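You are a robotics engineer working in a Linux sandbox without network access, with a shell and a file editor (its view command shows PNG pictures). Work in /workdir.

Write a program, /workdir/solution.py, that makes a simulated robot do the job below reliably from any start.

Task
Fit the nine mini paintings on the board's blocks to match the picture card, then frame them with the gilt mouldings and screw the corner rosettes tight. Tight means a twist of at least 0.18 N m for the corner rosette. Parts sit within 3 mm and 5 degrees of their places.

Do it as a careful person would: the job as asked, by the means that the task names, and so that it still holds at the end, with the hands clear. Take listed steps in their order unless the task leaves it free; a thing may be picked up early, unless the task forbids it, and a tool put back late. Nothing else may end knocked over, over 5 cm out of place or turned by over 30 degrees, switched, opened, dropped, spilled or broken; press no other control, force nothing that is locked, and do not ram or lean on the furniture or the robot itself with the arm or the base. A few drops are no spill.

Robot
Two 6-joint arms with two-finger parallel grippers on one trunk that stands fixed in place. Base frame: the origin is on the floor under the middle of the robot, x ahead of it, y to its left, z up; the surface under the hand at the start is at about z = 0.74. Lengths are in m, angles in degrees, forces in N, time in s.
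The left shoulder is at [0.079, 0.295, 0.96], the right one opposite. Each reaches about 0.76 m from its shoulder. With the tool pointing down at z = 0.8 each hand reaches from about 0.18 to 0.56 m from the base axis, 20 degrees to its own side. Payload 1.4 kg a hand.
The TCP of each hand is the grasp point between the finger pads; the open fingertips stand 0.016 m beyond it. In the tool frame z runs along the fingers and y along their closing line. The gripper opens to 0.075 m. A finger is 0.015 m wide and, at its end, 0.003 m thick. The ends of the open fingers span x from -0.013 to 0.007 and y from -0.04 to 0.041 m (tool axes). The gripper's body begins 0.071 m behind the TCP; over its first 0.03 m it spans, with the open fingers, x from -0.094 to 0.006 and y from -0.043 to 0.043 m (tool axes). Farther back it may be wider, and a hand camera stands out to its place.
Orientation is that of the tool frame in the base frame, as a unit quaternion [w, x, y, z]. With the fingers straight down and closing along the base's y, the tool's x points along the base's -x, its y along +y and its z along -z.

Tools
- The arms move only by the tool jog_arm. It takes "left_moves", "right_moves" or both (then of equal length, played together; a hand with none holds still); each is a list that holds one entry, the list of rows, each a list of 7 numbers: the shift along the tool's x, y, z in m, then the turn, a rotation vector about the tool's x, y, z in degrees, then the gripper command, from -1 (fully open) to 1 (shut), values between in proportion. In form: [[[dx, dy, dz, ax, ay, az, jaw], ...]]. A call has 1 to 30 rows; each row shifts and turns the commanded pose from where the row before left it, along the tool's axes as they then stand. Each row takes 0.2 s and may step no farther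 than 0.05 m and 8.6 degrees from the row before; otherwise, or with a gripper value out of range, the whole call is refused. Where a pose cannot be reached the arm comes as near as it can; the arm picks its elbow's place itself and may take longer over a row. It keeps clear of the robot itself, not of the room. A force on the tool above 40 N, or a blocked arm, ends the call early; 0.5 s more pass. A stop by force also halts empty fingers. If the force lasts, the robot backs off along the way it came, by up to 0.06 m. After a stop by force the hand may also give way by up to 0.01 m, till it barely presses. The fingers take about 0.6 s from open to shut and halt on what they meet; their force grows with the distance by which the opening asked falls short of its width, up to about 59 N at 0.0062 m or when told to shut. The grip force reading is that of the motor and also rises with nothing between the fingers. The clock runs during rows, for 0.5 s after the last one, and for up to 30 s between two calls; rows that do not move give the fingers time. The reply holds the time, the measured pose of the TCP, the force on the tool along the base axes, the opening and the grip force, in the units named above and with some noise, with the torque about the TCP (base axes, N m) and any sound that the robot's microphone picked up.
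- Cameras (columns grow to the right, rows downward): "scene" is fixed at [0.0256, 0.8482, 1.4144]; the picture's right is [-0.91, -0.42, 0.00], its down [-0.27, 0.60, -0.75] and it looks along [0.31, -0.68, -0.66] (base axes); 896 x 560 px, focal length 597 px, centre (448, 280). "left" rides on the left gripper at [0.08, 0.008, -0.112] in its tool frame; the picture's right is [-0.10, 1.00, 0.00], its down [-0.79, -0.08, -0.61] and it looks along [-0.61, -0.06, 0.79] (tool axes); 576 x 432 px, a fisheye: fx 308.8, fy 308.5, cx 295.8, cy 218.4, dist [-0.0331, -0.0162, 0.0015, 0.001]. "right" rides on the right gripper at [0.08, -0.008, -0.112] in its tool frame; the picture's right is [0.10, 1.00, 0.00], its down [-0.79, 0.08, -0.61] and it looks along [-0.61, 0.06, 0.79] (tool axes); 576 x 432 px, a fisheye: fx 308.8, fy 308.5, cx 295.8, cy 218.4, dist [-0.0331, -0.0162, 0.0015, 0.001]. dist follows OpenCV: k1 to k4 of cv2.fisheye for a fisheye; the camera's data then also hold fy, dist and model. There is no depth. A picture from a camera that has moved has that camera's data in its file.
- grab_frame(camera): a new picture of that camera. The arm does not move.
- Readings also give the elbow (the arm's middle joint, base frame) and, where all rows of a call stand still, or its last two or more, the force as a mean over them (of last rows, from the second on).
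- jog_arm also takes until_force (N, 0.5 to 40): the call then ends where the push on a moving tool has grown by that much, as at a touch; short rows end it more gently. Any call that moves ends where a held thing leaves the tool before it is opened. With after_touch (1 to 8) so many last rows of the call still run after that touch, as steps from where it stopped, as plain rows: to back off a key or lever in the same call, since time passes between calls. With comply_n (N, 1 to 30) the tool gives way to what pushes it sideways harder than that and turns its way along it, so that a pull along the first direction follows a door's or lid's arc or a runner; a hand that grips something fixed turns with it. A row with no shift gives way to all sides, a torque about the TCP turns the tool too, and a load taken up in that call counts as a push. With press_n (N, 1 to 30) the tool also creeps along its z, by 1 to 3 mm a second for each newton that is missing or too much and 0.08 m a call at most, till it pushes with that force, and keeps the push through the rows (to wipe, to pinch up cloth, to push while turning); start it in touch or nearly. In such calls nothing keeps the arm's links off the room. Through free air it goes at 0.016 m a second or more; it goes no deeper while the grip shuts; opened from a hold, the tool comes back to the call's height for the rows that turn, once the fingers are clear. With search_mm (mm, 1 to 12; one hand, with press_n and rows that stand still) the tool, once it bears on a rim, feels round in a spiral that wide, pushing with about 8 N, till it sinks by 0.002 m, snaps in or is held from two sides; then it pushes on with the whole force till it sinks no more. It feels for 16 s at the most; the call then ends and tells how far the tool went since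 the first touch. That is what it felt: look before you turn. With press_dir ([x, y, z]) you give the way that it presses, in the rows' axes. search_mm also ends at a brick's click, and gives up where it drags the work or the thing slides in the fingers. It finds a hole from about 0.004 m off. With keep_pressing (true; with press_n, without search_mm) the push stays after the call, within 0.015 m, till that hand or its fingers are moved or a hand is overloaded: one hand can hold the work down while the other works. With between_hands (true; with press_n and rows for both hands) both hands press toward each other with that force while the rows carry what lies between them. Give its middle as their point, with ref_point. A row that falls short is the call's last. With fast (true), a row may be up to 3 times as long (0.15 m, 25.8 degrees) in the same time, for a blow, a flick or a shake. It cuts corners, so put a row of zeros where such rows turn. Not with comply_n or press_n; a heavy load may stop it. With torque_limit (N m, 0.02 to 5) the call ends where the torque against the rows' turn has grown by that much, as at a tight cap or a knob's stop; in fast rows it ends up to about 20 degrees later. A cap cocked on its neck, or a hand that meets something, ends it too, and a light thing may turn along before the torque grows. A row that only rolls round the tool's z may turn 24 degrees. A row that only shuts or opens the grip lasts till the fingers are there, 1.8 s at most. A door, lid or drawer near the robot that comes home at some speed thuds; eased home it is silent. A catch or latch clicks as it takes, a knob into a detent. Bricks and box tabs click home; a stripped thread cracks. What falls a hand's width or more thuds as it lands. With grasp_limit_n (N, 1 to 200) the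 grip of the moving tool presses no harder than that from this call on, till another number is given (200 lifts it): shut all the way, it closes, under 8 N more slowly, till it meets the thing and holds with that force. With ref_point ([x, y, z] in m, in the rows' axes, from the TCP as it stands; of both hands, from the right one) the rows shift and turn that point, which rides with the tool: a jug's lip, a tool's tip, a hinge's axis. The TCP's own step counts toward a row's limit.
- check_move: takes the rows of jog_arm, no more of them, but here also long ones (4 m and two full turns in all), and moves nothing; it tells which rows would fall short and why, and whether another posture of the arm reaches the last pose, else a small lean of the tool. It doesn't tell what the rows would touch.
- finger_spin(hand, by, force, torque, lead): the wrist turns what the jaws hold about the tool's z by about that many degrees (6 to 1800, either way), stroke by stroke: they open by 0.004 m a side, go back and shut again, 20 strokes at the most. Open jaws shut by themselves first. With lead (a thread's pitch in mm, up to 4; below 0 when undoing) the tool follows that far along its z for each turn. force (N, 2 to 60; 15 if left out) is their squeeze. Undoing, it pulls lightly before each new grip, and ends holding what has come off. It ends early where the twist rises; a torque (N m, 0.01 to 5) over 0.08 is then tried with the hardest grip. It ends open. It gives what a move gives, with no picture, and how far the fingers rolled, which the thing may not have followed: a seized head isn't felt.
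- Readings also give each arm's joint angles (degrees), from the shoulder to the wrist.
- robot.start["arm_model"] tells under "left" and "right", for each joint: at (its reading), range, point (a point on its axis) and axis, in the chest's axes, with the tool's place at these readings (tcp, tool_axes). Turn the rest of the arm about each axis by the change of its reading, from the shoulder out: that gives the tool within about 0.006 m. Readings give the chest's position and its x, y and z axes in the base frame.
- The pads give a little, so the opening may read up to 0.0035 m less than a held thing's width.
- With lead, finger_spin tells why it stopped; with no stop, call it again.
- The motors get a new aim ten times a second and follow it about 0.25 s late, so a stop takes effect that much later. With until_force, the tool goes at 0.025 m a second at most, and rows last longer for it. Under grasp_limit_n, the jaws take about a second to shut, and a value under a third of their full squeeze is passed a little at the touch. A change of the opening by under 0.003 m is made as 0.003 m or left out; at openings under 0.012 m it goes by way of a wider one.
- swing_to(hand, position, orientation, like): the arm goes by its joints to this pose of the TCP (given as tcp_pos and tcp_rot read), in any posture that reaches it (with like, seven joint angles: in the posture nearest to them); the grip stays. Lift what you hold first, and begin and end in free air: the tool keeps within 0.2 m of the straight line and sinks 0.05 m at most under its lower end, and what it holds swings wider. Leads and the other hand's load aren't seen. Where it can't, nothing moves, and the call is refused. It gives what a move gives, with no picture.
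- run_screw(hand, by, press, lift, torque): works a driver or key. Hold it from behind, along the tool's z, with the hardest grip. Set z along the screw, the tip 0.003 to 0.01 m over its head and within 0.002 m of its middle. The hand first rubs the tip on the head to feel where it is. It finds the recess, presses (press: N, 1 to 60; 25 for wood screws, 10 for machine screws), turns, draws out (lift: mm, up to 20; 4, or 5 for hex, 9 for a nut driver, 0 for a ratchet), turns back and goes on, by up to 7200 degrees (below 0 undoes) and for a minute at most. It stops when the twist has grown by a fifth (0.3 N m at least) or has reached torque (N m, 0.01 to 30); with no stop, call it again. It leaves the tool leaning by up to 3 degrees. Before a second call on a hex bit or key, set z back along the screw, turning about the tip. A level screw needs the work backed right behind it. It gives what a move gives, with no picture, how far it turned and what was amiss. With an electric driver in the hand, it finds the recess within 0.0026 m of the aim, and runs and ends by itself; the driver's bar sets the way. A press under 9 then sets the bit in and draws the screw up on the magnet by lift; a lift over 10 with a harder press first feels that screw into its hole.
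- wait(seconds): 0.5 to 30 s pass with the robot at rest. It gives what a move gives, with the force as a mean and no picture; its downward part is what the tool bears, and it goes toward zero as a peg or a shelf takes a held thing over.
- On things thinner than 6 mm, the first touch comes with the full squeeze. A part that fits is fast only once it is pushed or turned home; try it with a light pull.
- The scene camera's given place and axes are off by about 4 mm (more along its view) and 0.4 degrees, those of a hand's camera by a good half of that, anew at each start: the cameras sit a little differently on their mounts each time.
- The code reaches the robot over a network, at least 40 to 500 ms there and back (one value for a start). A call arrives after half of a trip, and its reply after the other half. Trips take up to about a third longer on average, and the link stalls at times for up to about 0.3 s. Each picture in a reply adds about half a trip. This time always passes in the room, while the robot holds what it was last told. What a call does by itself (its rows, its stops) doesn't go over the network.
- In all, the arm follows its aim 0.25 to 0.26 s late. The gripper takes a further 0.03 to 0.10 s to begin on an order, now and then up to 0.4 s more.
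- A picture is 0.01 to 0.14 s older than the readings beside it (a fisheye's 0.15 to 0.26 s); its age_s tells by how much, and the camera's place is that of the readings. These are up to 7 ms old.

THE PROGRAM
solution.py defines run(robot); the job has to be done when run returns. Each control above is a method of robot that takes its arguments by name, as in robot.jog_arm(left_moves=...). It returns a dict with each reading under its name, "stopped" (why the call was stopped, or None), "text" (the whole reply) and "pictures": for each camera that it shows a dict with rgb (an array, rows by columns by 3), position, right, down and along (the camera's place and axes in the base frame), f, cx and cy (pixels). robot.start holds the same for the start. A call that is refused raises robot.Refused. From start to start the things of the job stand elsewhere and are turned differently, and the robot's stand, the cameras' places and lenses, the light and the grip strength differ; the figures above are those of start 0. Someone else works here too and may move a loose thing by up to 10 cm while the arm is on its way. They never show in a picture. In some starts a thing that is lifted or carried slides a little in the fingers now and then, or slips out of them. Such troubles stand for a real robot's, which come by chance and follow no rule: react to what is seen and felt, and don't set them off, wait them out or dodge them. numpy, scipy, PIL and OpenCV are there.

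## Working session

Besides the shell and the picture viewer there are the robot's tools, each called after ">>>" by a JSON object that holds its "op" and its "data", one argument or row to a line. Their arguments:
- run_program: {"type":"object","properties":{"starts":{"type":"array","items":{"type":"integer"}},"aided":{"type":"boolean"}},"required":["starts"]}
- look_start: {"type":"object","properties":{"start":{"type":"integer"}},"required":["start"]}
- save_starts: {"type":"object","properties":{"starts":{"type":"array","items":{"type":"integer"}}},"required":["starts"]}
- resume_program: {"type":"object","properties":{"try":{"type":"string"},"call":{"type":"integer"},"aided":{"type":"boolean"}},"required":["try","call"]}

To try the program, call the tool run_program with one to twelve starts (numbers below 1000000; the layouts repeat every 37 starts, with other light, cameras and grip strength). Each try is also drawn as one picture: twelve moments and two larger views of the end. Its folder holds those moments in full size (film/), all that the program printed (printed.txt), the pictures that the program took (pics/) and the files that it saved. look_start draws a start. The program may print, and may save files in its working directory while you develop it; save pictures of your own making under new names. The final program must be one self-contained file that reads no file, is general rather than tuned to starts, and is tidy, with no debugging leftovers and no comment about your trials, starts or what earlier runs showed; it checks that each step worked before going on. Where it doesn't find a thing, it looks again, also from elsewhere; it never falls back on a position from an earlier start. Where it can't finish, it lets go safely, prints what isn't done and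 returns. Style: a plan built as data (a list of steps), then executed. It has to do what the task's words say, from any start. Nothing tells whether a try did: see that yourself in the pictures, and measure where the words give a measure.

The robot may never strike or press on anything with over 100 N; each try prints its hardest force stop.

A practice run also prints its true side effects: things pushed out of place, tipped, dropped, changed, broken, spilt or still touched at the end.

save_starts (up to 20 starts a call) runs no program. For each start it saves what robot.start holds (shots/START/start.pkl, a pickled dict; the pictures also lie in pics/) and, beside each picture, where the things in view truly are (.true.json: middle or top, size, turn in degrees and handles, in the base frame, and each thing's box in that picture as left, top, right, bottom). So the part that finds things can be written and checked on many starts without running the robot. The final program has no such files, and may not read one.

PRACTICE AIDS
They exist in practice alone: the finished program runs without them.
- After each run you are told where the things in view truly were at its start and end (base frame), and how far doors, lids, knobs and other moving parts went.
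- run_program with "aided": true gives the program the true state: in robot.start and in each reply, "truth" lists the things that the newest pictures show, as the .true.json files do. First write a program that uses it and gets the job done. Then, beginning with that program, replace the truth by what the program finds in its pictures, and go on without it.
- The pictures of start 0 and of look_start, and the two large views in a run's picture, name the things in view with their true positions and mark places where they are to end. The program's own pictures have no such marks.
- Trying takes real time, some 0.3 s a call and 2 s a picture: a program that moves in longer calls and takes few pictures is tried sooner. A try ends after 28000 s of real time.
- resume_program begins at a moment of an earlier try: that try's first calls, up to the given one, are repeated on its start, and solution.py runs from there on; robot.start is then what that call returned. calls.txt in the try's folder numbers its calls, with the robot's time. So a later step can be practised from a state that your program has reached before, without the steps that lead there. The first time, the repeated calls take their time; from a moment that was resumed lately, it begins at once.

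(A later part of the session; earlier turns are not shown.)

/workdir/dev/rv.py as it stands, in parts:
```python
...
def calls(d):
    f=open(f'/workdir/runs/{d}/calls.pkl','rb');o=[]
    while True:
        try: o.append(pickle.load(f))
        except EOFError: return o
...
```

```bash
cd /workdir; cat src/g_room.py; cat dev/runner.py dev/build.py
```

```text
# --------------------------------------------------------------------------- grasps and ways

HOVER, CLOSE, WIDE, FINGER_END = 0.045, 4 * MM, 12 * MM, 0.025
HEADINGS = turn(Z, np.arange(0, 360, 15) * DEG)
RUN_UP, PUSHES = 0.018, np.arange(0.02, 0.15, 0.02)
FIRST_TURN, STROKE = 90 * DEG, 180 * DEG


@dataclass
class Hop:
    """One carry of a part: by which arm and grasp, from where to where, and whether that is its goal."""
    effort: float
    part: Part
    arm: Arm
    grasp: np.ndarray
    source: np.ndarray
    target: np.ndarray
    final: bool


def raised(pose, height):
    return shift(z=max(0, height - pose[2, 3])) @ pose


def turns_of(kind, pose):
    """The poses that count as the same: a rosette may be turned anyhow."""
    return pose @ HEADINGS[:None if kind is ROSETTE else 1]


class Room:
    """The free space over the table, as if one part were not there."""

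    def __init__(self, scene, arms, without=None):
        self.scene, self.arms = scene, arms
        relief = scene.relief(without)
        self.charts = {margin: widened(relief, margin) for margin in (0, CLOSE, WIDE)}

    def meets(self, points, margin):
        """Whether each set of points comes within a margin of something on the table."""
        heights = at(self.charts[margin], points)
        return ((heights > 0) & (TABLE + heights + margin > points[..., 2])).any(-1)

    def hand_efforts(self, arm, hands, cloud, spare=2 * MM):
        """How awkward hand poses are: infinitely, where they are blocked or lack that much reach to spare."""
        efforts = np.full(hands.shape[:-2], np.inf)
        usable = arm.reaches(hands, spare) & arm.reaches(shift(z=HOVER) @ hands, spare - 4 * MM)
        hands = hands[usable]
        points = apply(hands, cloud)
        strain = np.interp(arm.solve(hands)[1], (0, 0.012, 0.02, 0.03), (3, 1.6, 0.5, 0)) + 0.4 * ~arm.reaches(hands, 15 * MM)
        blocked = self.meets(points[:, cloud[:, 2] > FINGER_END], 0) | arm.meets_body(hands, cloud)
        efforts[usable] = np.where(blocked, np.inf, 4 * self.meets(points, 0) + 1.5 * self.meets(points, CLOSE) + strain)
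        return efforts

    def efforts(self, kind, poses, fingers=True, spare=2 * MM):
        """The effort of each grasp, by each arm, on a part at each pose; the fingers' ends may be left out."""
        cloud = hand_cloud(kind.width + 4 * MM)
        cloud = cloud if fingers else cloud[cloud[:, 2] > FINGER_END]
        efforts = np.stack([self.hand_efforts(arm, poses[:, None] @ kind.grasps, cloud, spare) for arm in self.arms], 1)
        return efforts + ((kind.grips[-1] - 10) / 50) ** 2

    def fitting(self, kind, board, place, stroke=STROKE):
        """The poses in which a part fits a place on the board, and the efforts of putting it there.
        A rosette needs room for a stroke, which best begins with the camera facing the board."""
        _, offset, _, tilt = kind.grips
        poses = turns_of(kind, board @ place)
        efforts = self.efforts(kind, poses, False, 8 * MM) + ((tilt - 10) / 25) ** 2
        if kind is ROSETTE:
            efforts = np.mean([np.roll(efforts, step, 0) for step in range(round(stroke / DEG / 15) + 1)], 0)
            efforts += 2.5 * np.maximum(HEADINGS[:, :2, X] @ unit(place_of(place)[:2]), 0)[:, None, None] ** 2
        suitable = (offset == kind.offsets[0]) & (abs(tilt) <= kind.most_tilt)
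        return poses, np.where(suitable, efforts, np.inf)

    def spots(self, part, near, random, keep_clear=0):
        """Free spots on the table where a part can be laid down, and the efforts of doing so."""
        x, y, yaw = random.uniform((0.2, -0.6, 0), (0.65, 0.6, 2 * np.pi), (4000, 3)).T
        poses = upright(x, y, TABLE, yaw)
        taken = self.charts[WIDE] + widened(self.scene.off_table + keep_clear, WIDE) + (GRID_X < 0.19)
        poses = poses[~at(taken, apply(poses, part.shape[0].hull)).any(-1)][:500]
        return poses, self.efforts(part.kind, poses) + norm(place_of(poses) - place_of(near), axis=1)[:, None, None]

    def pushes(self, part):
        """Contacts on a part's rim (x along the push), and the efforts of pushing it there
        with the shut fingers by each length in PUSHES and taking it in the pose that it swings into."""
        points, outward, _ = (some[::len(some) // 16] for some in part.shape[0].rim)
        contacts = levelled(part.pose) @ upright(*points.T, 0, np.arctan2(-outward[:, Y], -outward[:, X]))
        slants = np.tile((-20 * DEG, 0, 20 * DEG), len(contacts))
        contacts = contacts.repeat(3, 0) @ turn(Z, slants)
        trailing, efforts = inv(contacts) @ levelled(part.pose), []
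        troubles = self.efforts(FINGER, contacts[1::3] @ shift(-RUN_UP)).min((1, 2)).repeat(3)
        for length in PUSHES:
            swing = PUSHES[0] * trailing[:, Y, 3] / ((points ** 2).sum(1).mean() / 2 + (trailing[:, :2, 3] ** 2).sum(1))
            trailing, slants = turn(Z, swing) @ trailing, slants - swing
            poses = contacts @ shift(length) @ trailing
            troubles = (troubles + 0.1 + slants ** 2 + 4 * at(self.charts[0], apply(poses, part.shape[0].hull)).mean(1)
                        + 100 * at(self.scene.off_table, apply(poses, part.shape[0].hull * 0.6)).any(1))
            remote = norm(abs(place_of(poses)[:, :2]) - (0.38, 0.3), axis=1)
            efforts.append(troubles + np.minimum(self.efforts(part.kind, poses).min((1, 2)), 3 + 30 * remote))
        return contacts, np.array(efforts)

    def next_hop(self, part, goals, spots, noise):
        """The first carry on the easiest way to a goal, which may lead over spots and both arms."""
        sources = turns_of(part.kind, levelled(part.pose))
        taking = self.efforts(part.kind, sources)
        taking += noise(taking.shape)
        targets, laying = (np.concatenate(pair) for pair in zip(goals, spots))
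        final = np.arange(len(targets)) < len(goals[0])
        onward = laying + np.where(final, 0, np.inf)[:, None, None]
        for _ in range(3):
            to_go = np.where(final, 0, 1.5 + (laying + onward.min(0)).min((1, 2)))
            onward = laying + to_go[:, None, None]
        totals = taking.min(0) + onward.min(0)
        arm, grasp = np.unravel_index(totals.argmin(), totals.shape)
        target = onward[:, arm, grasp].argmin()
        return Hop(totals.min(), part, self.arms[arm], part.kind.grasps[grasp], sources[taking[:, arm, grasp].argmin()],
                   targets[target], final[target])

    def way(self, arm, goal):
        """Joint angles along a free way to a hand pose."""
        cloud = hand_cloud(max(arm.gap, arm.opening))
        if arm.held:
            cloud = np.vstack([cloud, apply(arm.load, arm.held.shape[0].hull)])
        ways = [[goal]]
        for height in min(arm.hand[2, 3], goal[2, 3]) + np.array([0.03, 0.07, 0.12, 0.2, 0.28]):
            ways += [[raised(arm.hand, height), *hub, raised(goal, height), goal]
                     for hub in ([], [stance(0.38, 0.25 * arm.side, height, 0, 10)])]
        troubles = []
        for waypoints in ways:
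            joints = arm.route(waypoints, stride=0.02)
            hands = arm.hand_at(joints)
            points = apply(hands, cloud)
            cramped = ((joints < JOINT_LOW) | (joints > JOINT_HIGH)).any(1) | (joints[:, 2] < 28 * DEG)
            troubles.append((self.meets(points, WIDE) + 3 * cramped + 10 * (self.meets(points, 0) | arm.meets_body(hands, cloud))).sum())
            if not troubles[-1]:
                break
        path = np.vstack([arm.joints, arm.route(ways[np.argmin(troubles)])])
        return np.vstack([path[1:-1], path[-2] + np.outer((0.5, 0.8, 0.94, 1), path[-1] - path[-2])])

    def viewpoints(self, arm, target):
        """The free hand poses from which a place can be seen."""
        heading, tilt, height = np.array(list(product(range(-180, 180, 15), (-10, 5, 20, 35), (0.09, 0.14, 0.22)))).T
        hands = stance(*place_of(target)[:2], TABLE, heading, tilt) @ shift(0.02, 0, height)
        cloud = hand_cloud(FULLY_OPEN)
        return hands[arm.reaches(hands, 0.01) & ~self.meets(apply(hands, cloud), WIDE) & ~arm.meets_body(hands, cloud)]

    def view_efforts(self, view, hands, part):
        """How poorly a fitted part and the paintings would show with a view's hand in these poses."""
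        x, y, z = place_of(inv(part.pose) @ hands @ view.arm.mount()).T
        off = (x, abs(y) - 0.11, z - 0.22, 0.05 * (y < 0)) if part.kind is MOULDING else (np.hypot(x, y) - 0.1, z - 0.2)
        paintings = place_of(self.scene.board @ PAINTING_PLACES)
        overhead = (part.kind is MOULDING) & (abs(y) < 0.3 * z)
        return (10 * norm(off, axis=0) + 100 * overhead - 4 * view.shows(part.hull, hands).mean(1)
                - 1.5 * view.shows(paintings, hands).mean(1) + 0.15 * norm(view.arm.solve(hands)[0] - view.arm.joints, axis=1))

    def outlooks(self, arm, target, count):
        """Hand poses that show a place from postures as different as can be."""
        hands = self.viewpoints(arm, target)
        if not len(hands):
            return hands
        postures = arm.solve(hands)[0] * (1, 1, 0.6, 1, 2, 0.5)
        chosen = [postures[:, 5].argmax()]
        while len(chosen) < count:
            chosen.append(norm(postures[:, None] - postures[chosen], axis=2).min(1).argmax())
        return hands[sorted(chosen, key=lambda index: postures[index, 5])]

    def framing_effort(self, board):
        """The effort of fitting the frame with the board at this pose."""
        return sum(self.fitting(kind, board, place)[1].min()
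                   for kind, places in ((ROSETTE, ROSETTE_PLACES), (MOULDING, MOULDING_PLACES)) for place in places)

    def working_pose(self):
        """The pose of the board at and around which the hands can best work on it, with its feet on the table."""
        boards = upright(np.arange(0.35, 0.44, 6 * MM)[:, None], np.array([-0.02, 0, 0.02]), TABLE, 0)
        efforts = np.array([[min(self.framing_effort(board), 30) for board in row] for row in boards])
        efforts += 30 * at(self.scene.off_table, apply(boards, BOARD[0].hull * 0.88)).any(-1)
        efforts = efforts[:-2] + efforts[1:-1] + efforts[2:]
        return boards[1:-1][np.unravel_index(efforts.argmin(), efforts.shape)]
"""dev wrapper: traces skills, logs calls, writes checkpoints. Used as: solution.py = source + 'from runner import wrap; run=wrap(globals())'"""
import pickle,time,os,json,traceback,functools,sys
import numpy as np
np.set_printoptions(precision=1,suppress=True,linewidth=220)
class Stop(Exception): pass
class Rec:
    def __init__(s,robot,n=0):
        s.robot=robot;s.start=robot.start;s.Refused=robot.Refused;s.n=n;s.clock=0;s.f=open('calls.pkl','wb');s.pics=0;s.truth=robot.start.get('truth');s.last=robot.start
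    def __getattr__(s,name):
        if name.startswith('__'): raise AttributeError(name)
        def f(**k):
            s.n+=1;r=getattr(s.robot,name)(**k);rr={a:b for a,b in r.items() if a!='pictures'};s.clock=r.get('clock',s.clock)
            if name=='grab_frame': s.pics+=1
            else: s.last=r
            if 'truth' in r: s.truth=r['truth']
            pickle.dump((s.n,name,k,rr),s.f);s.f.flush()
            if r.get('stopped') or any('sound' in a or 'reach' in a for a in r) or name in('finger_spin',): s.log('  !',name,r['text'].replace('\n',' | ')[:700] if name=='finger_spin' else [(a,r[a]) for a in r if a=='stopped' or 'sound' in a or 'reach' in a])
            return r
        return f
def wrap_run(G,resume=None,patch=None):
    def run(robot):
        np=G['np'];inv=np.linalg.inv;MM=.001;DEG=np.pi/180;out=open('trace.txt','w');t0=time.time();depth=[0]
        R=Rec(robot)
        def log(*a): print('%4d %6.1f'%(R.n,R.clock),' '*depth[0],*a,file=out,flush=True)
        R.log=log;G['log']=log
        fmt=G['fmt']=lambda T:np.round(G['step_of'](T)/([MM]*3+[DEG]*3),1)
        def desc(T): return '(%.3f %.3f %.3f h%.0f t%.0f)'%(*T[:3,3],G['yaw_of'](T)/DEG,np.degrees(np.arcsin(T[2,0]))*1)
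        def hook(cls,name,after=None,before=None):
            o=getattr(cls,name)
            def f(*a,**k):
                if before: log(name,*before(*a,**k));depth[0]+=1
                try: r=o(*a,**k)
                finally:
                    if before: depth[0]-=1
                if after: log(name,*after(r,*a,**k))
                return r
            setattr(cls,name,f)
        Job,Scene,Arm,View=G['Job'],G['Scene'],G['Arm'],G['View']
        ofit=G['fit_within'];last=[None]
        def fit(*a,**k): last[0]=ofit(*a,**k);return last[0]
        G['fit_within']=fit;q=lambda:'n%d s%.2f'%(last[0].count,last[0].support)
        os.makedirs('views',exist_ok=True);olook=Job.look
        def look(s,a):
            v=olook(s,a);v.n=R.n
            pickle.dump(dict(arm=a.name,joints=a.joints,gap=a.gap,cal=a.calibration,frame=a.frame,mount=a.given_mount,load=a.load if a.held else None,held=s.scene.parts.index(a.held) if a.held else None,board=s.scene.board,
                parts=[(p.pose,p.place) for p in s.scene.parts],lens={k:x for k,x in v.lens.items() if k!='rgb'},png=G['cv2'].imencode('.png',v.lens['rgb'])[1]),open('views/%d.pkl'%R.n,'wb'))
            return v
        Job.look=look
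        hook(Job,'take',before=lambda s,h:(h.arm.name,h.part.kind.name,s.scene.parts.index(h.part),'from',desc(h.source@h.grasp),'to',desc(h.target@h.grasp),'final' if h.final else 'stage','e%.1f'%h.effort))
        hook(Job,'lower',after=lambda r,s,a,h,w:(fmt(inv(h)@a.hand),r));hook(Job,'grasp',after=lambda r,s,a,h,w,l:('gap',a.gap))
        LL=[];osl=Job.see_load
        def see_load(s,v):
            r=osl(s,v);LL[:]=[fmt(v.arm.load)[[0,2]],'p%.1f'%(np.arctan2(v.arm.load[0,2],v.arm.load[2,2])/DEG),q().split()[1]] if r else ['-']
            if sys._getframe(1).f_code.co_name!='see_work': log('see_load',*LL)
            return r
        Job.see_load=see_load
        hook(Job,'see_work',after=lambda r,s,a:(fmt(inv(min(G['PAINTING_PLACES'] if a.held.kind.name=='painting' else G['MOULDING_PLACES'] if a.held.kind.name=='moulding' else G['ROSETTE_PLACES'],key=lambda p:np.linalg.norm((p-r)[:2,3])))@r),'B',fmt(s.scene.board)[[0,1,5]],q(),'F',a.force,'L',*LL))
        hook(Job,'steer',before=lambda *a,**k:());hook(Job,'is_fast',after=lambda r,s,a:(r,'Fz',a.force[2],'z%.1f'%((inv(s.scene.board)@a.hand@a.load)[2,3]/MM-33.5)));hook(Job,'touch',after=lambda r,s,a,p:('%.1f'%((r-(s.scene.board@p)[2,3])/MM),'kin',fmt(inv(s.hand_for(a,p))@a.hand)[:3],'Fz',a.force[2]))
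        hook(Job,'lay_down',before=lambda s,a,T:(desc(T),))
        hook(Job,'find',before=lambda s,p:(p.kind.name,))
        hook(Job,'slide_board',before=lambda s,g:(desc(s.scene.board),desc(g)),after=lambda r,s,g:(desc(s.scene.board),))
        hook(Arm,'haul',before=lambda a,g:(desc(a.hand),'to',desc(g)),after=lambda r,a,g:(fmt(inv(g)@a.hand),'gap',a.gap))
        osend=Arm.send
        def send(a,aims,**k):
            r=osend(a,aims,**k)
            if sys._getframe(1).f_code.co_name=='haul': log('step',desc(a.hand),'lean%.1f'%(G['lean_of'](a.hand)/DEG),'F',a.force,'gap',a.gap)
            return r
        Arm.send=send
        hook(Job,'push',before=lambda s,p,c,l:(p.kind.name,desc(p.pose),desc(c),'%.2f'%l),after=lambda r,s,p,c,l:(None if p.pose is None else desc(p.pose),))
        hook(Job,'turn_over',before=lambda s,p:(p.kind.name,desc(p.pose)),after=lambda r,s,p:(None if p.pose is None else desc(p.pose),p.face_down))
        hook(Job,'tip_over',before=lambda s,p:(desc(p[0]),))
        hook(Job,'get_to_know',after=lambda r,s,a:(a.name,desc(r[1]),a.fingertips is not None,a.calibration/([DEG]*6+[MM]*3+[DEG]*2+[MM]*3+[DEG]*3)))
        hook(Job,'survey',after=lambda r,s:([None if p.pose is None else desc(p.pose) for p in s.scene.parts],))
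        hook(Job,'nudge',before=lambda s,p,x:('%.2f'%x,));hook(Job,'stroke',after=lambda r,s,a,h,gently:(r,'z%.1f'%((inv(s.scene.board)@a.hand)[2,3]/MM),'turned %.0f'%((G['yaw_of'](inv(a.hand)@h[0])/DEG+30)%360-30),'T',a.torque[2],'F',a.force,'gap',a.gap))
        hook(Job,'look_at',after=lambda r,s,p:(r.arm.name,desc(r.hand),'eye',fmt(inv(p.pose)@r.camera)[:3].round(),q()))
        hook(Scene,'gaps',after=lambda r,s,v,p:(None if r is None else r/MM,q()))
        hook(Scene,'sits',after=lambda r,s,v,p:(r,fmt(inv(s.board@p.place)@last[0].pose),q(),'B',fmt(s.board)[[0,1,2,5]]))
        osight=Scene.sight
        def sight(s,v,p,g,*a,**k):
            r=osight(s,v,p,g,*a,**k)
            if sys._getframe(1).f_code.co_name not in('<listcomp>','identify','see_load','sits'): log(' sight',p.kind.name,*(('OK',fmt(inv(g)@r.pose),'n%d s%.2f'%(r.count,r.support)) if r else ('FAIL',fmt(inv(g)@last[0].pose),q())))
            return r
        Scene.sight=sight
        if resume: R.start=pickle.load(open('/workdir/shots/0/start.pkl','rb'))
        job=Job(R)
        if resume:
            ck=pickle.load(open(resume(robot) if callable(resume) else resume,'rb'));R.n=ck['n'];restore(G,job,ck)
        if resume: dump(G,job,R.n)
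        oatt=G['attempt'];bad=[];LIMIT=G.setdefault('LIMIT',[10])
        def attempt(j,name,action):
            if j.scene.parts and not any(a.held for a in j.arms): dump(G,j,R.n)
            if len(bad)>LIMIT[0] and name not in('recover','clear the hands'): raise Stop()
            log('=====',name,'real %.0f cpu %.0f'%(time.time()-t0,time.process_time()))
            def act():
                try: action()
                except (G['Setback'],R.Refused) as e: log('SETBACK',repr(e));bad.append(e);depth[0]=0;raise
            return oatt(j,name,act)
        G['attempt']=attempt;G['Job']=lambda r:job;G['JobClass']=Job
        try:
            if patch: patch(G,job,R)
            G['plain_run'](R)
        except Stop: log('STOPPED');print('dev stop')
        except Exception: log(traceback.format_exc());print(traceback.format_exc()[-900:])
        log('END real %.0f cpu %.0f pics %d'%(time.time()-t0,time.process_time(),R.pics))
    return run
def places(G): return G['PAINTING_PLACES']+G['MOULDING_PLACES']+G['ROSETTE_PLACES']
def dump(G,j,n):
    S=j.scene;P=places(G);os.makedirs('ck',exist_ok=True)
    if not os.path.exists('ck/maps.npz'): np.savez_compressed('ck/maps.npz',off_table=S.off_table,card_relief=S.card_relief)
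    pickle.dump(dict(n=n,maps=os.path.abspath('ck/maps.npz'),arms=[{k:v for k,v in a.__dict__.items() if k not in('robot','picture')} for a in j.arms],
        scene={k:v for k,v in S.__dict__.items() if k not in('parts','paintings','off_table','card_relief')},
        parts=[dict({k:v for k,v in p.__dict__.items() if k not in('kind','front','place')},kind=p.kind.name,art=p.front[0].colour,place=next((i for i,x in enumerate(P) if x is p.place),None)) for p in S.parts]),open('ck/%d.pkl'%n,'wb'))
def restore(G,j,ck):
    S=j.scene;P=places(G);S.__dict__.update(ck['scene']);S.__dict__.update(np.load(ck['maps']));S.parts=[]
    for a,d in zip(j.arms,ck['arms']): a.__dict__.update(d)
    for d in ck['parts']:
        d=dict(d);k=d.pop('kind').upper();art=d.pop('art');pl=d.pop('place')
        p=G['Part'](G[k],G['painting_shape'](art) if k=='PAINTING' else G[k+'_SHAPE']);p.__dict__.update(d);p.place=None if pl is None else P[pl];S.parts.append(p)
    S.paintings=S.parts[:9]
    if S.board_home is None: S.board_home=G['upright'](.50,.03,.74,.3)
    if S.working_pose is None and G.get('WANT_WP',True):
        ps,S.parts=S.parts,[];S.working_pose=j.room().working_pose();S.parts=ps
"""build.py [dev [resume_ck] [patch_module]]"""
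import sys;sys.path.insert(0,'/workdir/dev')
from lab import source
s=source();a=sys.argv[1:]
if a:
    ck=a[1] if len(a)>1 and a[1]!='-' else None;pm=a[2] if len(a)>2 else None
    s+=f"\n\nimport sys;sys.path.insert(0,'/workdir/dev')\nimport runner\nplain_run=run\n"+(f"from {pm} import patch\n" if pm else "patch=None\n")+f"run=runner.wrap_run(globals(),{ck!r},patch)\n"
open('/workdir/solution.py','w').write(s);compile(s,'s','exec');print(len(s.splitlines()),'lines')
```

```bash
cd /workdir; cat src/d_vision.py src/e_calibration.py; cat dev/p_exp.py
```

```text
# --------------------------------------------------------------------------------------- vision

OPPONENT = np.array([(0.2, 0.2, 0.2), (0.7, 0, -0.7), (-0.6, 1.2, -0.6)], np.float32).T


@dataclass
class Fit:
    """A pose found in a picture, its covariance, and the number and share of edges that bear it out."""
    pose: np.ndarray
    covariance: np.ndarray
    count: int
    support: float


class View:
    """One picture of a hand camera, with the arm's state at that moment."""

    def __init__(self, arm, picture):
        self.arm, self.joints, self.lens = arm, arm.joints.copy(), picture
        self.rgb = cv2.GaussianBlur(picture["rgb"].astype(np.float32), (0, 0), 0.6)
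        rows, columns = np.indices(self.rgb.shape[:2])
        self.clear = (np.hypot((columns - picture["cx"]) / picture["f"], (rows - picture["cy"]) / picture["fy"]) < 0.93
                      ).astype(np.uint8)
        for points in (finger_points(arm.gap, 1), finger_points(arm.gap, -1), palm_points(arm.gap)):
            self.clear = self.without([apply(self.hand, points)])

    @property
    def hand(self):
        return self.arm.hand_at(self.joints)

    @property
    def camera(self):
        return self.hand @ self.arm.mount()

    def pixels(self, points):
        x, y, z = np.moveaxis(apply(inv(self.camera), points), -1, 0)
        off_axis = np.hypot(x, y) + 1e-12
        angle = np.minimum(np.arctan2(off_axis, z), 1.4)
        scale = angle * np.polyval([*self.lens["dist"][::-1], 1], angle ** 2) / off_axis
        return np.stack([self.lens["f"] * x * scale + self.lens["cx"], self.lens["fy"] * y * scale + self.lens["cy"]], -1)

    def without(self, bodies):
        """The mask of usable pixels, less those that the hulls of these sets of points cover."""
        clear = self.clear.copy()
        for points in bodies:
            corners = points[cv2.convexHull(self.pixels(points).astype(np.float32), returnPoints=False)[:, 0]]
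            border = np.linspace(corners, np.roll(corners, -1, 0), 8, axis=1).reshape(-1, 3)
            border = np.round(self.pixels(border)).astype(np.int32)
            cv2.polylines(cv2.fillPoly(clear, [border], 0), [border], True, 0, 5)
        return clear

    def shows(self, points, hands=None):
        """Whether these points are in plain sight, or would be with the hand in other poses."""
        pixels = self.pixels(points if hands is None else apply(self.hand @ inv(hands), points))
        return sample(self.clear, pixels.reshape(-1, len(points), 2)).reshape(pixels.shape[:-1]) > 0

    def steepness(self, pose):
        """The sine of the angle at which the camera looks down on a place."""
        return unit(place_of(self.camera) - place_of(pose))[2]

    def flatten(self, plane, half, grain, clear=None):
        """The picture as it falls on a plane (columns along its x, rows along its y), and where it is usable."""
        steps = [np.arange(-round(h / grain), round(h / grain) + 1) * grain for h in np.broadcast_to(half, 2)]
        x, y = np.meshgrid(*steps)
        pixels = self.pixels(apply(plane, np.stack([x, y, 0 * x], -1)))
        return sample(self.rgb, pixels), sample(self.clear if clear is None else clear, pixels).astype(np.float32)


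def sample(image, pixels):
    return cv2.remap(image, pixels.astype(np.float32), None, cv2.INTER_LINEAR)


def contrasts(rgb, usable, width):
    """Local colour contrast: it hardly depends on exposure, colour cast or shade."""
    def mean(sigma):
        return cv2.GaussianBlur(logs, (0, 0), sigma) / (cv2.GaussianBlur(usable, (0, 0), sigma)[..., None] + 1e-4)
    logs = np.log(rgb + 8) @ OPPONENT * usable[..., None]
    contrast = 5 * (mean(0.6) - mean(width))
    return contrast / np.sqrt(1 + (contrast ** 2).sum(-1, keepdims=True)) * usable[..., None]


class Pattern:
    """What a thing looks like from above, for finding it roughly anywhere on a plane."""

    def __init__(self, shape, grain, width):
        self.outline, self.grain, self.width = shape[0].outline, grain, width
        self.reach = int(norm(shape[0].outline, axis=1).max() / grain + 2 * width)
        size = 8 * self.reach + 1
        rgb, self.footprint = np.full((size, size, 3), shape[0].ground or BLUE, np.float32), np.zeros((size, size), np.float32)
        for prism in shape:
            corners = np.round(prism.outline / grain * 4).astype(np.int32) + 4 * self.reach
            cv2.fillPoly(self.footprint, [corners], 1)
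            if prism.ground:
                cv2.fillPoly(rgb, [corners], prism.colour)
            else:
                warp = cv2.getAffineTransform(np.float32(box(0.5, None, 0.5, 0.5)[:3] * (len(prism.colour) - 1)), np.float32(corners[:3]))
                cv2.warpAffine(prism.colour, warp, (size, size), rgb, borderMode=cv2.BORDER_TRANSPARENT)
        rgb = cv2.GaussianBlur(rgb, (0, 0), 1.5)[::4, ::4]
        self.footprint = cv2.dilate(self.footprint[::4, ::4], np.ones((2 * int(width) + 1,) * 2))
        self.contrasts = contrasts(rgb, np.ones_like(self.footprint), width) * self.footprint[..., None]

    def turned(self, yaw):
        warp = cv2.getRotationMatrix2D((self.reach, self.reach), -yaw / DEG, 1)
        return [cv2.warpAffine(layer, warp, self.footprint.shape) for layer in (self.contrasts, self.footprint)]


def search(view, patterns, plane, half, yaws, most=1, clear=None):
    """The best matches of each pattern on a plane: (score up to 1, pattern's index, pose on the plane)."""
    grain, reach = patterns[0].grain, patterns[0].reach
    seen = contrasts(*view.flatten(plane, np.add(half, reach * grain), grain, clear), patterns[0].width)
    scores = np.zeros((len(patterns), len(yaws), seen.shape[0] - 2 * reach, seen.shape[1] - 2 * reach), np.float32)
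    for k, yaw in enumerate(yaws):
        turned = [pattern.turned(yaw) for pattern in patterns]
        energy = cv2.matchTemplate((seen ** 2).sum(-1), turned[0][1], cv2.TM_CCORR)
        for index, (wanted, _) in enumerate(turned):
            scores[index, k] = 2 * cv2.matchTemplate(seen, wanted, cv2.TM_CCORR) / (energy + (wanted ** 2).sum())
    matches = []
    for index, score in enumerate(scores):
        best = score.max(0)
        for _ in range(most):
            row, column = np.unravel_index(best.argmax(), best.shape)
            x, y = (np.array([column, row]) - np.array(best.shape[::-1]) // 2) * grain
            pose = upright(x, y, 0, yaws[score[:, row, column].argmax()])
            matches.append((float(best[row, column]), index, plane @ pose))
            taken = 1.8 * patterns[index].outline @ pose[:2, :2].T / grain + (column, row)
            cv2.fillPoly(best, [np.round(taken).astype(np.int32)], -1)
    return sorted(matches, key=lambda match: -match[0])


def visible_edges(shape, eye):
    """Edge points that an eye sees, their outward directions and the colour steps across them (0: any)."""
    edges = []
    for index, prism in enumerate(shape):
        points, outward, sides = prism.rim
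        bottoms, tops, dark = (np.broadcast_to(value, len(prism.outline))[sides] for value in (prism.bottom, prism.top, prism.dark_sides))
        facing = ((eye[:2] - points) * outward[:, :2]).sum(1) > 0
        steps, shown = 0 * outward, sides >= 0
        if prism.ground:
            change = np.log(np.broadcast_to(np.add(prism.ground, 8), (len(prism.outline), 3))[sides] / np.add(prism.colour, 8))
            steps, shown = change - 0.7 * change.mean(1, keepdims=True), change.any(1)
            steps /= (steps * change).sum(1, keepdims=True) + 1e-9
        for heights, chosen in ((np.where(facing, bottoms, tops), shown), (tops, shown & facing & dark)):
            edges.append(np.c_[points, heights, outward, steps, [index] * len(points)][chosen])
    edges = np.vstack(edges)
    for index, prism in enumerate(shape):
        below = np.flatnonzero((edges[:, 2] < np.min(prism.top) - 0.5 * MM) & (edges[:, 9] != index) & np.less(prism.bottom, prism.top).all())
        points = edges[below, :3]
        through = points + (eye - points) * ((np.min(prism.top) - points[:, 2:]) / (eye[2] - points[:, 2:]))
        edges = np.delete(edges, below[prism.covers(np.linspace(points, through, 4)[1:, :, :2], 1.5 * MM).any(0)], 0)
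    return np.split(edges[:, :9], 3, axis=1)


class Probes:
    """The picture along short lines across the edges of a shape at a supposed pose."""

    def __init__(self, view, shape, pose, clear, length):
        points, outward, steps = visible_edges(shape, apply(inv(pose), place_of(view.camera)))
        pixels = view.pixels(apply(pose, points))
        along, out = (view.pixels(apply(pose, points + 1e-4 * way)) - pixels for way in (np.cross((0, 0, 1), outward), outward))
        across = unit(along[:, ::-1] * (1, -1))
        across *= np.sign((across * out).sum(1))[:, None]
        self.tolerance = np.hypot(1, 0.5 * MM * (across * out).sum(1) / 1e-4)
        self.offsets = np.arange(-length, length + 0.25, 0.5)
        lines = pixels[:, None] + across[:, None] * np.arange(-length - 2, length + 2.25, 0.5)[:, None]
        colours, usable = sample(view.rgb, lines) + 8, sample(clear, lines)
        usable = usable[:, 2:-6] * usable[:, 6:-2]
        self.slopes = np.stack([((view.pixels(apply(pose @ motion(1e-6 * way), points)) - pixels) * across).sum(1) / 1e-6
                                for way in np.eye(6)], 1)
        change = np.log(colours[:, 8:] / colours[:, :-8])
        signed = steps.any(1)[:, None]
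        strength = np.where(signed, 2 * (change * steps[:, None]).sum(-1), 5 * norm(change @ OPPONENT, axis=-1) - 0.2)
        self.strength = np.tanh(np.maximum(strength, 0)) * usable
        self.rise = colours[:, 6:-2] - colours[:, 2:-6]
        self.weights = np.where(signed[..., None], steps[:, None], change @ OPPONENT @ OPPONENT.T) / (colours[:, 8:] + colours[:, :-8])
        self.usable = usable[:, len(self.offsets) // 2] > 0

    def score(self, steps):
        """How well the edges would agree with the picture after each of these small motions."""
        index = np.clip(np.round(2 * (steps @ self.slopes.T - self.offsets[0])), 0, len(self.offsets) - 1).astype(int)
        return self.strength[np.arange(len(self.slopes)), index].sum(1)

    def nearest(self, window):
        """The offset of the edge nearest to each line's middle, in pixels, and its strength."""
        lines = np.arange(len(self.slopes))
        peak = (self.strength * np.exp(-(self.offsets / window) ** 2 / 2)).argmax(1)
        rise = np.maximum((self.rise * self.weights[lines, peak][:, None]).sum(-1), 0) ** 2
        offset = self.offsets[peak]
        for _ in range(4):
            near = rise * np.exp(-((self.offsets - offset[:, None]) / 1.5) ** 2 / 2) + 1e-12
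            offset = near @ self.offsets / near.sum(1)
        return offset, self.strength[lines, peak] * self.usable


def fit(view, shape, guess, spread, clear=None):
    """Fits the edges of a lying shape to a picture. Spread says how far off the guess may be:
    sideways, in height (which moves a thing along the line of sight), in lean and in yaw."""
    basis = np.diag(np.array(spread)[[0, 0, 1, 2, 2, 3]])
    sight = unit(apply(inv(guess), place_of(view.camera)))
    basis[:3, 2] = sight / max(sight[2], 0.5) * spread[1]
    return fit_within(view, shape, guess, basis, view.clear if clear is None else clear)


def fit_held(view, shape, load, slide, sink, swing):
    """Fits a shape that the fingers hold: it may have slid and sunk between them, and swung about their closing line."""
    pitch = np.arctan2(load[0, 2], load[2, 2])
    heading = np.round(yaw_of(turn(Y, -pitch) @ load) / QUARTER) * QUARTER
    load = shift(load[0, 3], 0, load[2, 3]) @ turn(Y, pitch) @ turn(Z, heading)
    pinch = inv(load) @ shift(z=PINCH)
    axes = pinch[:3, :3]
    basis = np.block([[axes, np.cross(place_of(pinch), axes.T).T], [0 * axes, axes]])
    return fit_within(view, shape, view.hand @ load, basis * (slide, 0.4 * MM, sink, 0.4 * DEG, swing, 0.4 * DEG), view.clear)


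def fit_within(view, shape, guess, basis, clear):
    """Fits a shape's edges to a picture; the basis holds the likely errors of the guess as its columns."""
    prior = inv(basis @ basis.T)
    probes, step = Probes(view, shape, guess, clear, 20), np.zeros(6)
    if probes.usable.sum() < 8:
        return Fit(guess, inv(prior), 0, 0.0)
    draws = np.vstack([np.random.default_rng(0).normal(size=(400, 6)), np.kron(np.linspace(-2, 2, 16)[:, None], np.eye(6))])
    for scale in (1, 1, 0.6, 0.4, 0.25, 0.15):
        steps = np.vstack([step, step + scale * draws @ basis.T])
        step = steps[(probes.score(steps) - 0.01 * probes.usable.sum() * ((steps @ prior) * steps).sum(1)).argmax()]
        draws = np.roll(draws, 1, axis=1)
    pose = guess @ motion(step)
    for window in (4, 3, 2, 1.5, 1.5, 1.5):
        probes = Probes(view, shape, pose, clear, 8)
        offset, strength = probes.nearest(window)
        drift, step = step_of(inv(guess) @ pose), np.zeros(6)
        for _ in range(3):
            weights = strength ** 2 / (1 + ((offset - probes.slopes @ step) / (0.4 * window)) ** 2) ** 2
            covariance = inv(probes.slopes.T * weights @ probes.slopes + prior)
            step = covariance @ (probes.slopes.T * weights @ offset - prior @ drift)
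        pose = pose @ motion(step)
    count = int(((abs(offset - probes.slopes @ step) < probes.tolerance) & (strength > 0.4)).sum())
    return Fit(pose, covariance, count, count / max(probes.usable.sum(), 1))


def likeness(view, pose, arts):
    """How like each artwork (rows) a painting's face is, turned by each number of quarters (columns)."""
    def features(rgb):
        logs = cv2.GaussianBlur(np.log(rgb[3:-3, 3:-3] + 8) @ OPPONENT, (0, 0), 1.2)[seen]
        return unit((logs - logs.mean(0)).ravel())
    face, usable = view.flatten(pose @ shift(z=0.012), 0.025, 0.05 / (len(arts[0]) - 1))
    seen = usable[3:-3, 3:-3] > 0
    if seen.mean() < 0.6:
        return np.zeros((len(arts), 4))
    return np.array([[features(np.rot90(art, -quarters)) for quarters in range(4)] for art in arts]) @ features(face)
# ---------------------------------------------------------------------------------- calibration

def find_fingertips(views):
    """Where the open hand lies in its camera's frame, from the brightest pixels of several pictures."""
    view = View(views[0].arm, dict(views[0].lens, rgb=np.max([view.lens["rgb"] for view in views], 0)))
    found = fit(view, FINGERTIPS, view.hand @ FINGERTIP_PLANE, (2.5 * MM, 1.2 * MM, 0.1 * DEG, 0.1 * DEG), 1 + 0 * view.clear)
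    return place_of(inv(view.camera) @ found.pose @ inv(FINGERTIP_PLANE)) if found.support > 0.55 else None


def sight_bare_board(view, guess):
    """The fit of the empty board near a guess, or None."""
    found = fit(view, BOARD, guess, (5 * MM, 12 * MM, 3 * DEG, 3 * DEG))
    found = fit(view, BOARD, found.pose, (2 * MM, 8 * MM, 3 * DEG, 2 * DEG))
    return found if found.count > 150 and found.support > 0.7 else None


def search_bare_board(views):
    """The board's rough place on which most views agree, and those views with their fits."""
    pattern, sightings = Pattern(BOARD, 3 * MM, 4), []
    for view in views:
        match = search(view, [pattern], shift(0.45, 0, TABLE + MAT_TOP), (0.27, 0.3), np.arange(-45, 45, 5) * DEG)[0]
        found = sight_bare_board(view, match[2] @ shift(z=-MAT_TOP))
        if found:
            sightings.append((view, found))
    if not sightings:
        raise Setback("the board is not in sight")
    places = np.array([place_of(found.pose) for _, found in sightings])
    agree = norm(places[:, None] - places, axis=2) < 0.05
    best = (agree @ [found.count for _, found in sightings] + 1e-3 * np.array([found.count for _, found in sightings])).argmax()
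    board = upright(*places[best, :2], TABLE, wrap(yaw_of(sightings[best][1].pose), QUARTER))
    for _, found in sightings:
        found.pose = found.pose @ turn(Z, QUARTER * np.round((yaw_of(board) - yaw_of(found.pose)) / QUARTER))
    return board, [sighting for sighting, agrees in zip(sightings, agree[best]) if agrees]


def calibrate(arm, sightings, board, leeway=0.1):
    """Fits an arm's calibration to sightings of the board, which may lie elsewhere by some leeway.
    Returns the board's pose and how many of the sightings it bears out."""
    joints = np.array([view.joints for view, _ in sightings])
    seen = np.array([inv(view.camera) @ found.pose for view, found in sightings])
    scatter = np.diag([0.7 * MM] * 3 + [0.15 * DEG] * 3) ** 2
    weights = inv(np.linalg.cholesky([found.covariance + scatter for _, found in sightings]))

    def pose_of(values):
        return board @ upright(values[0], values[1], 0, values[2])

    def misses(values):
        arm.calibration = values[3:] * CALIBRATION_SPREAD
        return step_of(inv(arm.hand_at(joints) @ arm.mount() @ seen) @ pose_of(values))

    def errors(values):
        return np.concatenate([(weights @ misses(values)[..., None]).ravel(), values[:3] / leeway, values[3:],
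                               [] if arm.fingertips is None else apply(arm.mount(), arm.fingertips) / (0.1 * MM)])

    start = np.r_[0, 0, 0, arm.calibration / CALIBRATION_SPREAD]
    values = least_squares(errors, start, loss="soft_l1", f_scale=2, x_scale="jac", ftol=1e-4, max_nfev=40).x
    return pose_of(values), int((norm(misses(values)[:, :3], axis=1) < 5 * MM).sum())


def recalibrate(arm, views, board, leeway=0.1):
    """Sights the board in all views where the present calibration expects it, and calibrates anew."""
    sightings = [(view, sight_bare_board(view, board)) for view in views]
    sightings = [(view, found) for view, found in sightings if found]
    return calibrate(arm, sightings, board, leeway) if sightings else (board, 0)
import os,inspect
def patch(G,job,R):
    g=type('g',(),G);np=G['np'];shift=G['shift'];S=job.scene;log=G['log'];inv=np.linalg.inv;MM=.001;DEG=np.pi/180
    start=int(os.getcwd().split('start')[-1]);G['LIMIT'][0]=25
    def att(n,f):
        ok=G['attempt'](job,n,f)
        if not ok: G['attempt'](job,'recover',job.recover)
        return ok
    def gaps():
        th=R.truth;b=[t for t in th if 'board' in t['name']][0];B=G['upright'](*b['centre'][:2],.74,G['wrap'](b['yaw']*DEG,np.pi/2));o=np.full((4,2),np.nan)
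        for t in th:
            if 'mould' in t['name']:
                T=inv(B)@G['upright'](*t['centre'],t['yaw']*DEG);P=G['MOULDING_PLACES'];k=min(range(4),key=lambda k:np.linalg.norm((P[k]-T)[:2,3]));E=inv(P[k])@T
                o[k]=E[1,3]/MM,G['wrap'](G['yaw_of'](E),np.pi)/DEG
        return o
    def jolts(R):
        v=start//37;Scene=G['Scene'];osh=Scene.shape_of;Scene.shape_of=lambda s,parts:osh(s,parts) if parts else G['BOARD'][2:]
        job.survey()
        for _ in range(2):
            if not job.board_suits(): att('pull',job.pull_board)
        for place in G['MOULDING_PLACES']*2:
            if not S.part_at(place): att('lay',lambda:job.lay_moulding(place))
        place=G['ROSETTE_PLACES'][3 if v==5 else 0]
        arm,top=job.bring(S.loose(G['ROSETTE']),place);other=job.arms[arm is job.arms[0]]
        felt=np.mean([job.touch(arm,top@shift(0,a)) for a in (-5*MM,5*MM)])
        level,sight=(S.board@top)[2,3],(inv(arm.load)@arm.mount())[:3,3];arm.load=arm.load@shift(*(level-felt)*sight/sight[2])
        if v in (1,2): arm.go(shift(z=5*MM)@arm.hand);arm.grip(0,grasp_limit_n=(15,6)[v-1]);log('grip',arm.gap,R.last[arm.name+'_gripper_force'])
        def nudge(part,to):
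            out,ins=part.place@shift(0,.03),part.place@shift(0,.012+to)
            ef=job.room().efforts(G['NUDGE'],(S.board@out)[None])[0][job.arms.index(other)]
            if np.isinf(ef.min()): return
            gr=G['NUDGE'].grasps[ef.argmin()];other.opening=0;job.see_board(job.look_from(other,shift(z=.045)@S.board@out@gr));st=S.board@out@gr
            job.lower(other,st,4*MM);other.go(S.board@ins@gr,stride=3*MM,rest=2,free=False);other.go(st,shift(z=.045)@st,stride=.01,free=False)
        while R.clock<1250:
            before=gaps();bad=[k for k in range(4) if (4.5 if v==4 else 2.5)<before[k,0]<13]
            if bad:
                arm.go(shift(z=.04)@arm.hand)
                for k in bad: att('nudge%d'%k,lambda:nudge(S.part_at(G['MOULDING_PLACES'][k]),3.5*MM if v==4 else 0))
                job.travel(arm,job.hand_for(arm,shift(z=.02)@top));job.see_work(arm);arm.go(job.hand_for(arm,shift(z=5.5*MM)@top),stride=4*MM);job.see_work(arm);before=gaps()
            pose=top@G['SEEN_OFF']@shift(*job.random.normal(0,.5*MM,2));hover=shift(z=5.5*MM)@pose
            arm.settle(job.hand_for(arm,hover),(1.2*MM,1.2*MM,3*MM),2)
            arm.go(job.hand_for(arm,shift(z=-4.5*MM)@pose),stride=(1 if v==3 else 3)*MM,rest=2,free=False)
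            z=((arm.hand@arm.load)[2,3]+G['FLEX']*arm.force[2]-level)/MM;seen=job.see_work(arm);mid=gaps()
            arm.go(shift(z=5*MM)@arm.hand,job.hand_for(arm,hover),stride=4*MM);job.see_work(arm);after=gaps()
            log('PECK v%d z %.1f'%(v,z),'at',((inv(top)@seen)[:2,3]/MM),'gaps',before[:,0],'down',(mid-before)[:,0],'up',(after-mid)[:,0])
    def flips(R):
        job.survey();Job=G['JobClass'];src=open('/workdir/src/h_job.py').read();src=src[src.index('    def turn_over'):src.index('    def fetch')]
        src=src.replace('(0.6, 0.6, -0.2), (0.5, 0.5, 0.35)','(0.6, 0.6, 0.5), (0.5, 0.5, 0.5)').replace('(20, 0, -10), (10, -10, -8)','(14, 0, -1), (10, -7, -7)').replace('if part.pose is None:','if False:')
        exec('class Stand:\n'+src,G)
        near=lambda p:np.hypot(p.pose[0,3]-.4,abs(p.pose[1,3])-.35);n=0
        parts=[p for pair in zip(sorted(S.loose(G['PAINTING']),key=near),sorted(S.loose(G['ROSETTE']),key=near)) for p in pair][:4]
        while R.clock<1200:
            p=parts[n%4];n+=1;was=p.face_down
            if p.pose is None: att('find',lambda:job.find(p));log('FOUND',p.kind.name,p.pose is not None,p.face_down);continue
            if any(q.face_down for q in S.parts if q.kind is p.kind and q is not p): p=next(q for q in S.parts if q.kind is p.kind and q.face_down);was=True
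            if p.pose is None: att('find',lambda:job.find(p));continue
            stand=n%5==0
            att('stand' if stand else 'turn',lambda:G['Stand'].turn_over(job,p) if stand else job.turn_over(p))
            log('FLIP',p.kind.name,'stand' if stand else '',was,'->',None if p.pose is None else p.face_down,[(t['name'][5:8],t['tilt']) for t in R.truth if t['tilt']>5])
            if p.pose is None: att('find',lambda:job.find(p));log('FOUND',p.kind.name,p.pose is not None,p.face_down)
    G['plain_run']=jolts if start%37==9 else flips
```

```bash
cd /workdir; cp -r src tmp/src_ctx9; cat dev/tr.sh; grep -n "FLIP\|FOUND\|SETBACK" runs/034_start1/trace.txt | cut -c1-170 | head -30; cat dev/rv.py | head -40
```

```text
#!/bin/bash
# tr.sh RUN FROM TO : compact trace
awk -v a=${2:-0} -v b=${3:-99999} '$1>=a && $1<=b' /workdir/runs/$1/trace.txt | sed -E 's/^ *([0-9]+) +[0-9.]+ /\1/; s/ +/ /g; s/\[ /[/g; s/ \]/]/g; s/ real [0-9]+ cpu [0-9]+//' | cut -c1-${4:-150}
17:  92  199.5  FLIP painting  False -> None []
30:  98  221.5  FOUND painting True True
42: 123  272.9  FLIP rosette  False -> True []
53: 144  311.2  FLIP painting  True -> True [('pai', 180)]
63: 163  347.6  FLIP rosette  True -> True [('pai', 180)]
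68: 166  354.9  SETBACK Setback('the painting is not where it was')
70: 172  365.4  FLIP painting stand True -> None [('pai', 180)]
77: 176  375.4  FOUND painting True True
88: 199  416.2  FLIP rosette  True -> True [('pai', 180)]
101: 226  471.2  FLIP painting  True -> False []
111: 245  506.6  FLIP rosette  True -> True []
122: 266  545.5  FLIP painting  False -> True []
130: 289  584.1  FLIP rosette stand True -> True []
144: 318  640.1  FLIP painting  True -> False []
154: 338  676.5  FLIP rosette  True -> True []
167: 365  729.3  FLIP painting  False -> None [('pai', 180)]
172: 367  735.4  FOUND painting True True
182: 391  779.4  FLIP rosette  True -> True [('pai', 180)]
191: 413  816.0  FLIP painting stand True -> True [('pai', 180)]
201: 437  859.1  FLIP rosette  True -> True [('pai', 180)]
214: 463  912.0  FLIP painting  True -> True [('pai', 180)]
224: 487  954.3  FLIP rosette  True -> True [('pai', 180)]
237: 517 1012.7  FLIP painting  True -> False []
245: 541 1051.1  FLIP rosette stand True -> True []
258: 567 1102.3  FLIP painting  False -> True [('pai', 180)]
268: 594 1148.1  FLIP rosette  True -> True [('pai', 180)]
282: 620 1200.3  FLIP painting  True -> False []
"""replay helpers for traced runs"""
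import sys; sys.path.insert(0,'/workdir/dev')
from lab import *
load(globals())
import runner
WANT_WP=False
START=pickle.load(open('/workdir/shots/0/start.pkl','rb'))
class Rb: start=START
def calls(d):
    f=open(f'/workdir/runs/{d}/calls.pkl','rb');o=[]
    while True:
        try: o.append(pickle.load(f))
        except EOFError: return o
def fmt(T): return np.round(step_of(T)/([MM]*3+[DEG]*3),1)
def job_at(d,n):
    import os
    ks=sorted(int(f[:-4]) for f in os.listdir(f'/workdir/runs/{d}/ck') if f.endswith('pkl'));k=max([x for x in ks if x<=n] or ks[:1])
    j=Job(Rb);runner.restore(globals(),j,pickle.load(open(f'/workdir/runs/{d}/ck/{k}.pkl','rb')));return j
def view_at(d,n,j=None):
    j=j or job_at(d,n);r=pickle.load(open(f'/workdir/runs/{d}/views/{n}.pkl','rb'));a=j.arms[r['arm']=='right']
    a.joints,a.gap,a.calibration,a.frame,a.given_mount,a.load=r['joints'],r['gap'],r['cal'],r['frame'],r['mount'],r['load']
    if 'slack' in r: a.slack=r['slack']
    P=runner.places(globals());j.scene.board=r['board']
    for p,(T,pl) in zip(j.scene.parts,r['parts']): p.pose=T;p.place=None if pl is None else next(x for x in P if np.allclose(x,pl))
    a.held=None if r['held'] is None else j.scene.parts[r['held']]
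    return j,View(a,dict(r['lens'],rgb=cv2.imdecode(r['png'],1)))
def overlay(v,items=(),S=2,clear=None,crop=None):
    im=cv2.resize(v.lens['rgb'],None,fx=S,fy=S,interpolation=cv2.INTER_CUBIC)
    cs,_=cv2.findContours(cv2.resize(v.clear if clear is None else clear,None,fx=S,fy=S),cv2.RETR_LIST,cv2.CHAIN_APPROX_NONE);cv2.drawContours(im,cs,-1,(255,0,255),1)
    for sh,T in items:
        P=visible_edges(sh,apply(inv(T),place_of(v.camera)))[0]
        for u in (v.pixels(apply(T,P))+.5)*S-.5: cv2.circle(im,tuple(np.round(u*16).astype(int)),12,(0,255,0),-1,cv2.LINE_AA,4)
    if crop is not None:
        c=np.round(v.pixels(np.array(crop[0]))*S).astype(int);h=int(crop[1]*S);im=cv2.copyMakeBorder(im,h,h,h,h,0);c=np.clip(c,0,[int(576*S),int(432*S)]);im=im[c[1]:c[1]+2*h,c[0]:c[0]+2*h]
    return im
def show(d,ns,cols=2,S=1.3,crop=None):
    ims=[]
    for n in ns:
        j,v=view_at(d,n);it=[(BOARD+j.scene.shape_of(j.scene.fitted()),j.scene.board)]+[(p.shape,p.pose) for p in j.scene.loose() if p.pose is not None]
        if v.arm.held: it.append((v.arm.held.shape,v.hand@v.arm.load))
```

```bash
cd /workdir; dev/tr.sh 034_start1 145 163; dev/tr.sh 034_start1 227 245; cat > dev/t8.py <<'EOF'
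from rv import *
import sys
d=sys.argv[1];lo,hi=map(int,sys.argv[2:4])
for n,name,k,r in calls(d):
    if lo<=n<=hi and name!='grab_frame':
        arm='left' if 'left_moves' in k else 'right'
        print(n,name,len(k.get(arm+'_moves',[[]])[0]),{a:b for a,b in k.items() if 'moves' not in a},r[arm+'_tcp_pos'],r[arm+'_gripper_width'],r[arm+'_gripper_force'],r[arm+'_wrist_force'],r.get('stopped'))
EOF
cd dev; python t8.py 034_start1 153 163; ls ../runs/034_start1/views | sort -n | sed -n 60,80p | tr '\n' ' '
```

```text
147 sight rosette OK [-0.9 -0.6 2.6 0. -0. 0.] n60 s1.00
150 sight rosette OK [0.2 -0.2 0.9 0. 0. -0.] n54 s0.90
151 lower [0.4 -0.2 0.4 -0.1 -0. -0.1] True
152 grasp gap 0.0302
154 see_load [2.4 -2.4] p-25.2 s1.00
163 turn_over (0.333 -0.315 0.741 h0 t0) True
163 FLIP rosette True -> True [('pai', 180)]
163 ===== stand
163 take left painting 8 from (0.364 0.337 0.746 h24 t-25) to (0.347 0.376 0.743 h-65 t-25) final e1.6
229 sight rosette OK [-3.5 0.5 2.4 0. -0. 0.] n60 s1.00
232 sight rosette OK [-0.1 -0.1 0.8 0.1 0. -0.] n55 s0.92
233 lower [-0.9 0.2 0.1 -0. 0.1 -0.] True
234 grasp gap 0.0302
236 see_load [3.7 -1.7] p-25.4 s1.00
245 turn_over (0.358 -0.326 0.740 h-0 t0) True
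245 FLIP rosette True -> True []
245 ===== turn
245 turn_over painting (0.426 0.311 0.740 h-107 t0)
245 take left painting 8 from (0.426 0.310 0.743 h73 t-25) to (0.413 0.368 0.743 h-25 t-25) final e1.6
153 jog_arm 6 {} [0.3265, -0.288, 0.8052] 0.0302 52.7 [0.1, -0.1, -1.9] None
155 jog_arm 11 {'fast': True} [0.3339, -0.3264, 0.7937] 0.0302 52.8 [0.7, 0.1, 0.4] None
156 jog_arm 2 {'grasp_limit_n': 5} [0.3337, -0.3264, 0.7934] 0.0307 8.7 [0.1, -0.4, 0.8] None
157 jog_arm 30 {} [0.304, -0.2922, 0.7606] 0.0308 5.3 [-0.1, 0.7, 1.2] None
158 jog_arm 1 {} [0.304, -0.2921, 0.7606] 0.0308 5.0 [0.2, -0.3, 0.1] None
159 jog_arm 2 {} [0.3079, -0.291, 0.7623] 0.0308 5.2 [-0.7, 0.0, -0.9] None
160 jog_arm 2 {'grasp_limit_n': 200} [0.3084, -0.2912, 0.7623] 0.075 0.1 [-0.9, -0.6, -1.0] None
161 jog_arm 5 {} [0.3126, -0.29, 0.7971] 0.075 0.0 [-0.2, 0.4, -0.3] None
162 jog_arm 7 {} [0.3169, -0.2899, 0.8606] 0.075 0.0 [-0.4, 0.0, -0.7] None
204.pkl 212.pkl 221.pkl 226.pkl 229.pkl 232.pkl 236.pkl 245.pkl 248.pkl 250.pkl 257.pkl 266.pkl 269.pkl 273.pkl 281.pkl 289.pkl 292.pkl 296.pkl 304.pkl 313.pkl 318.pkl 
```

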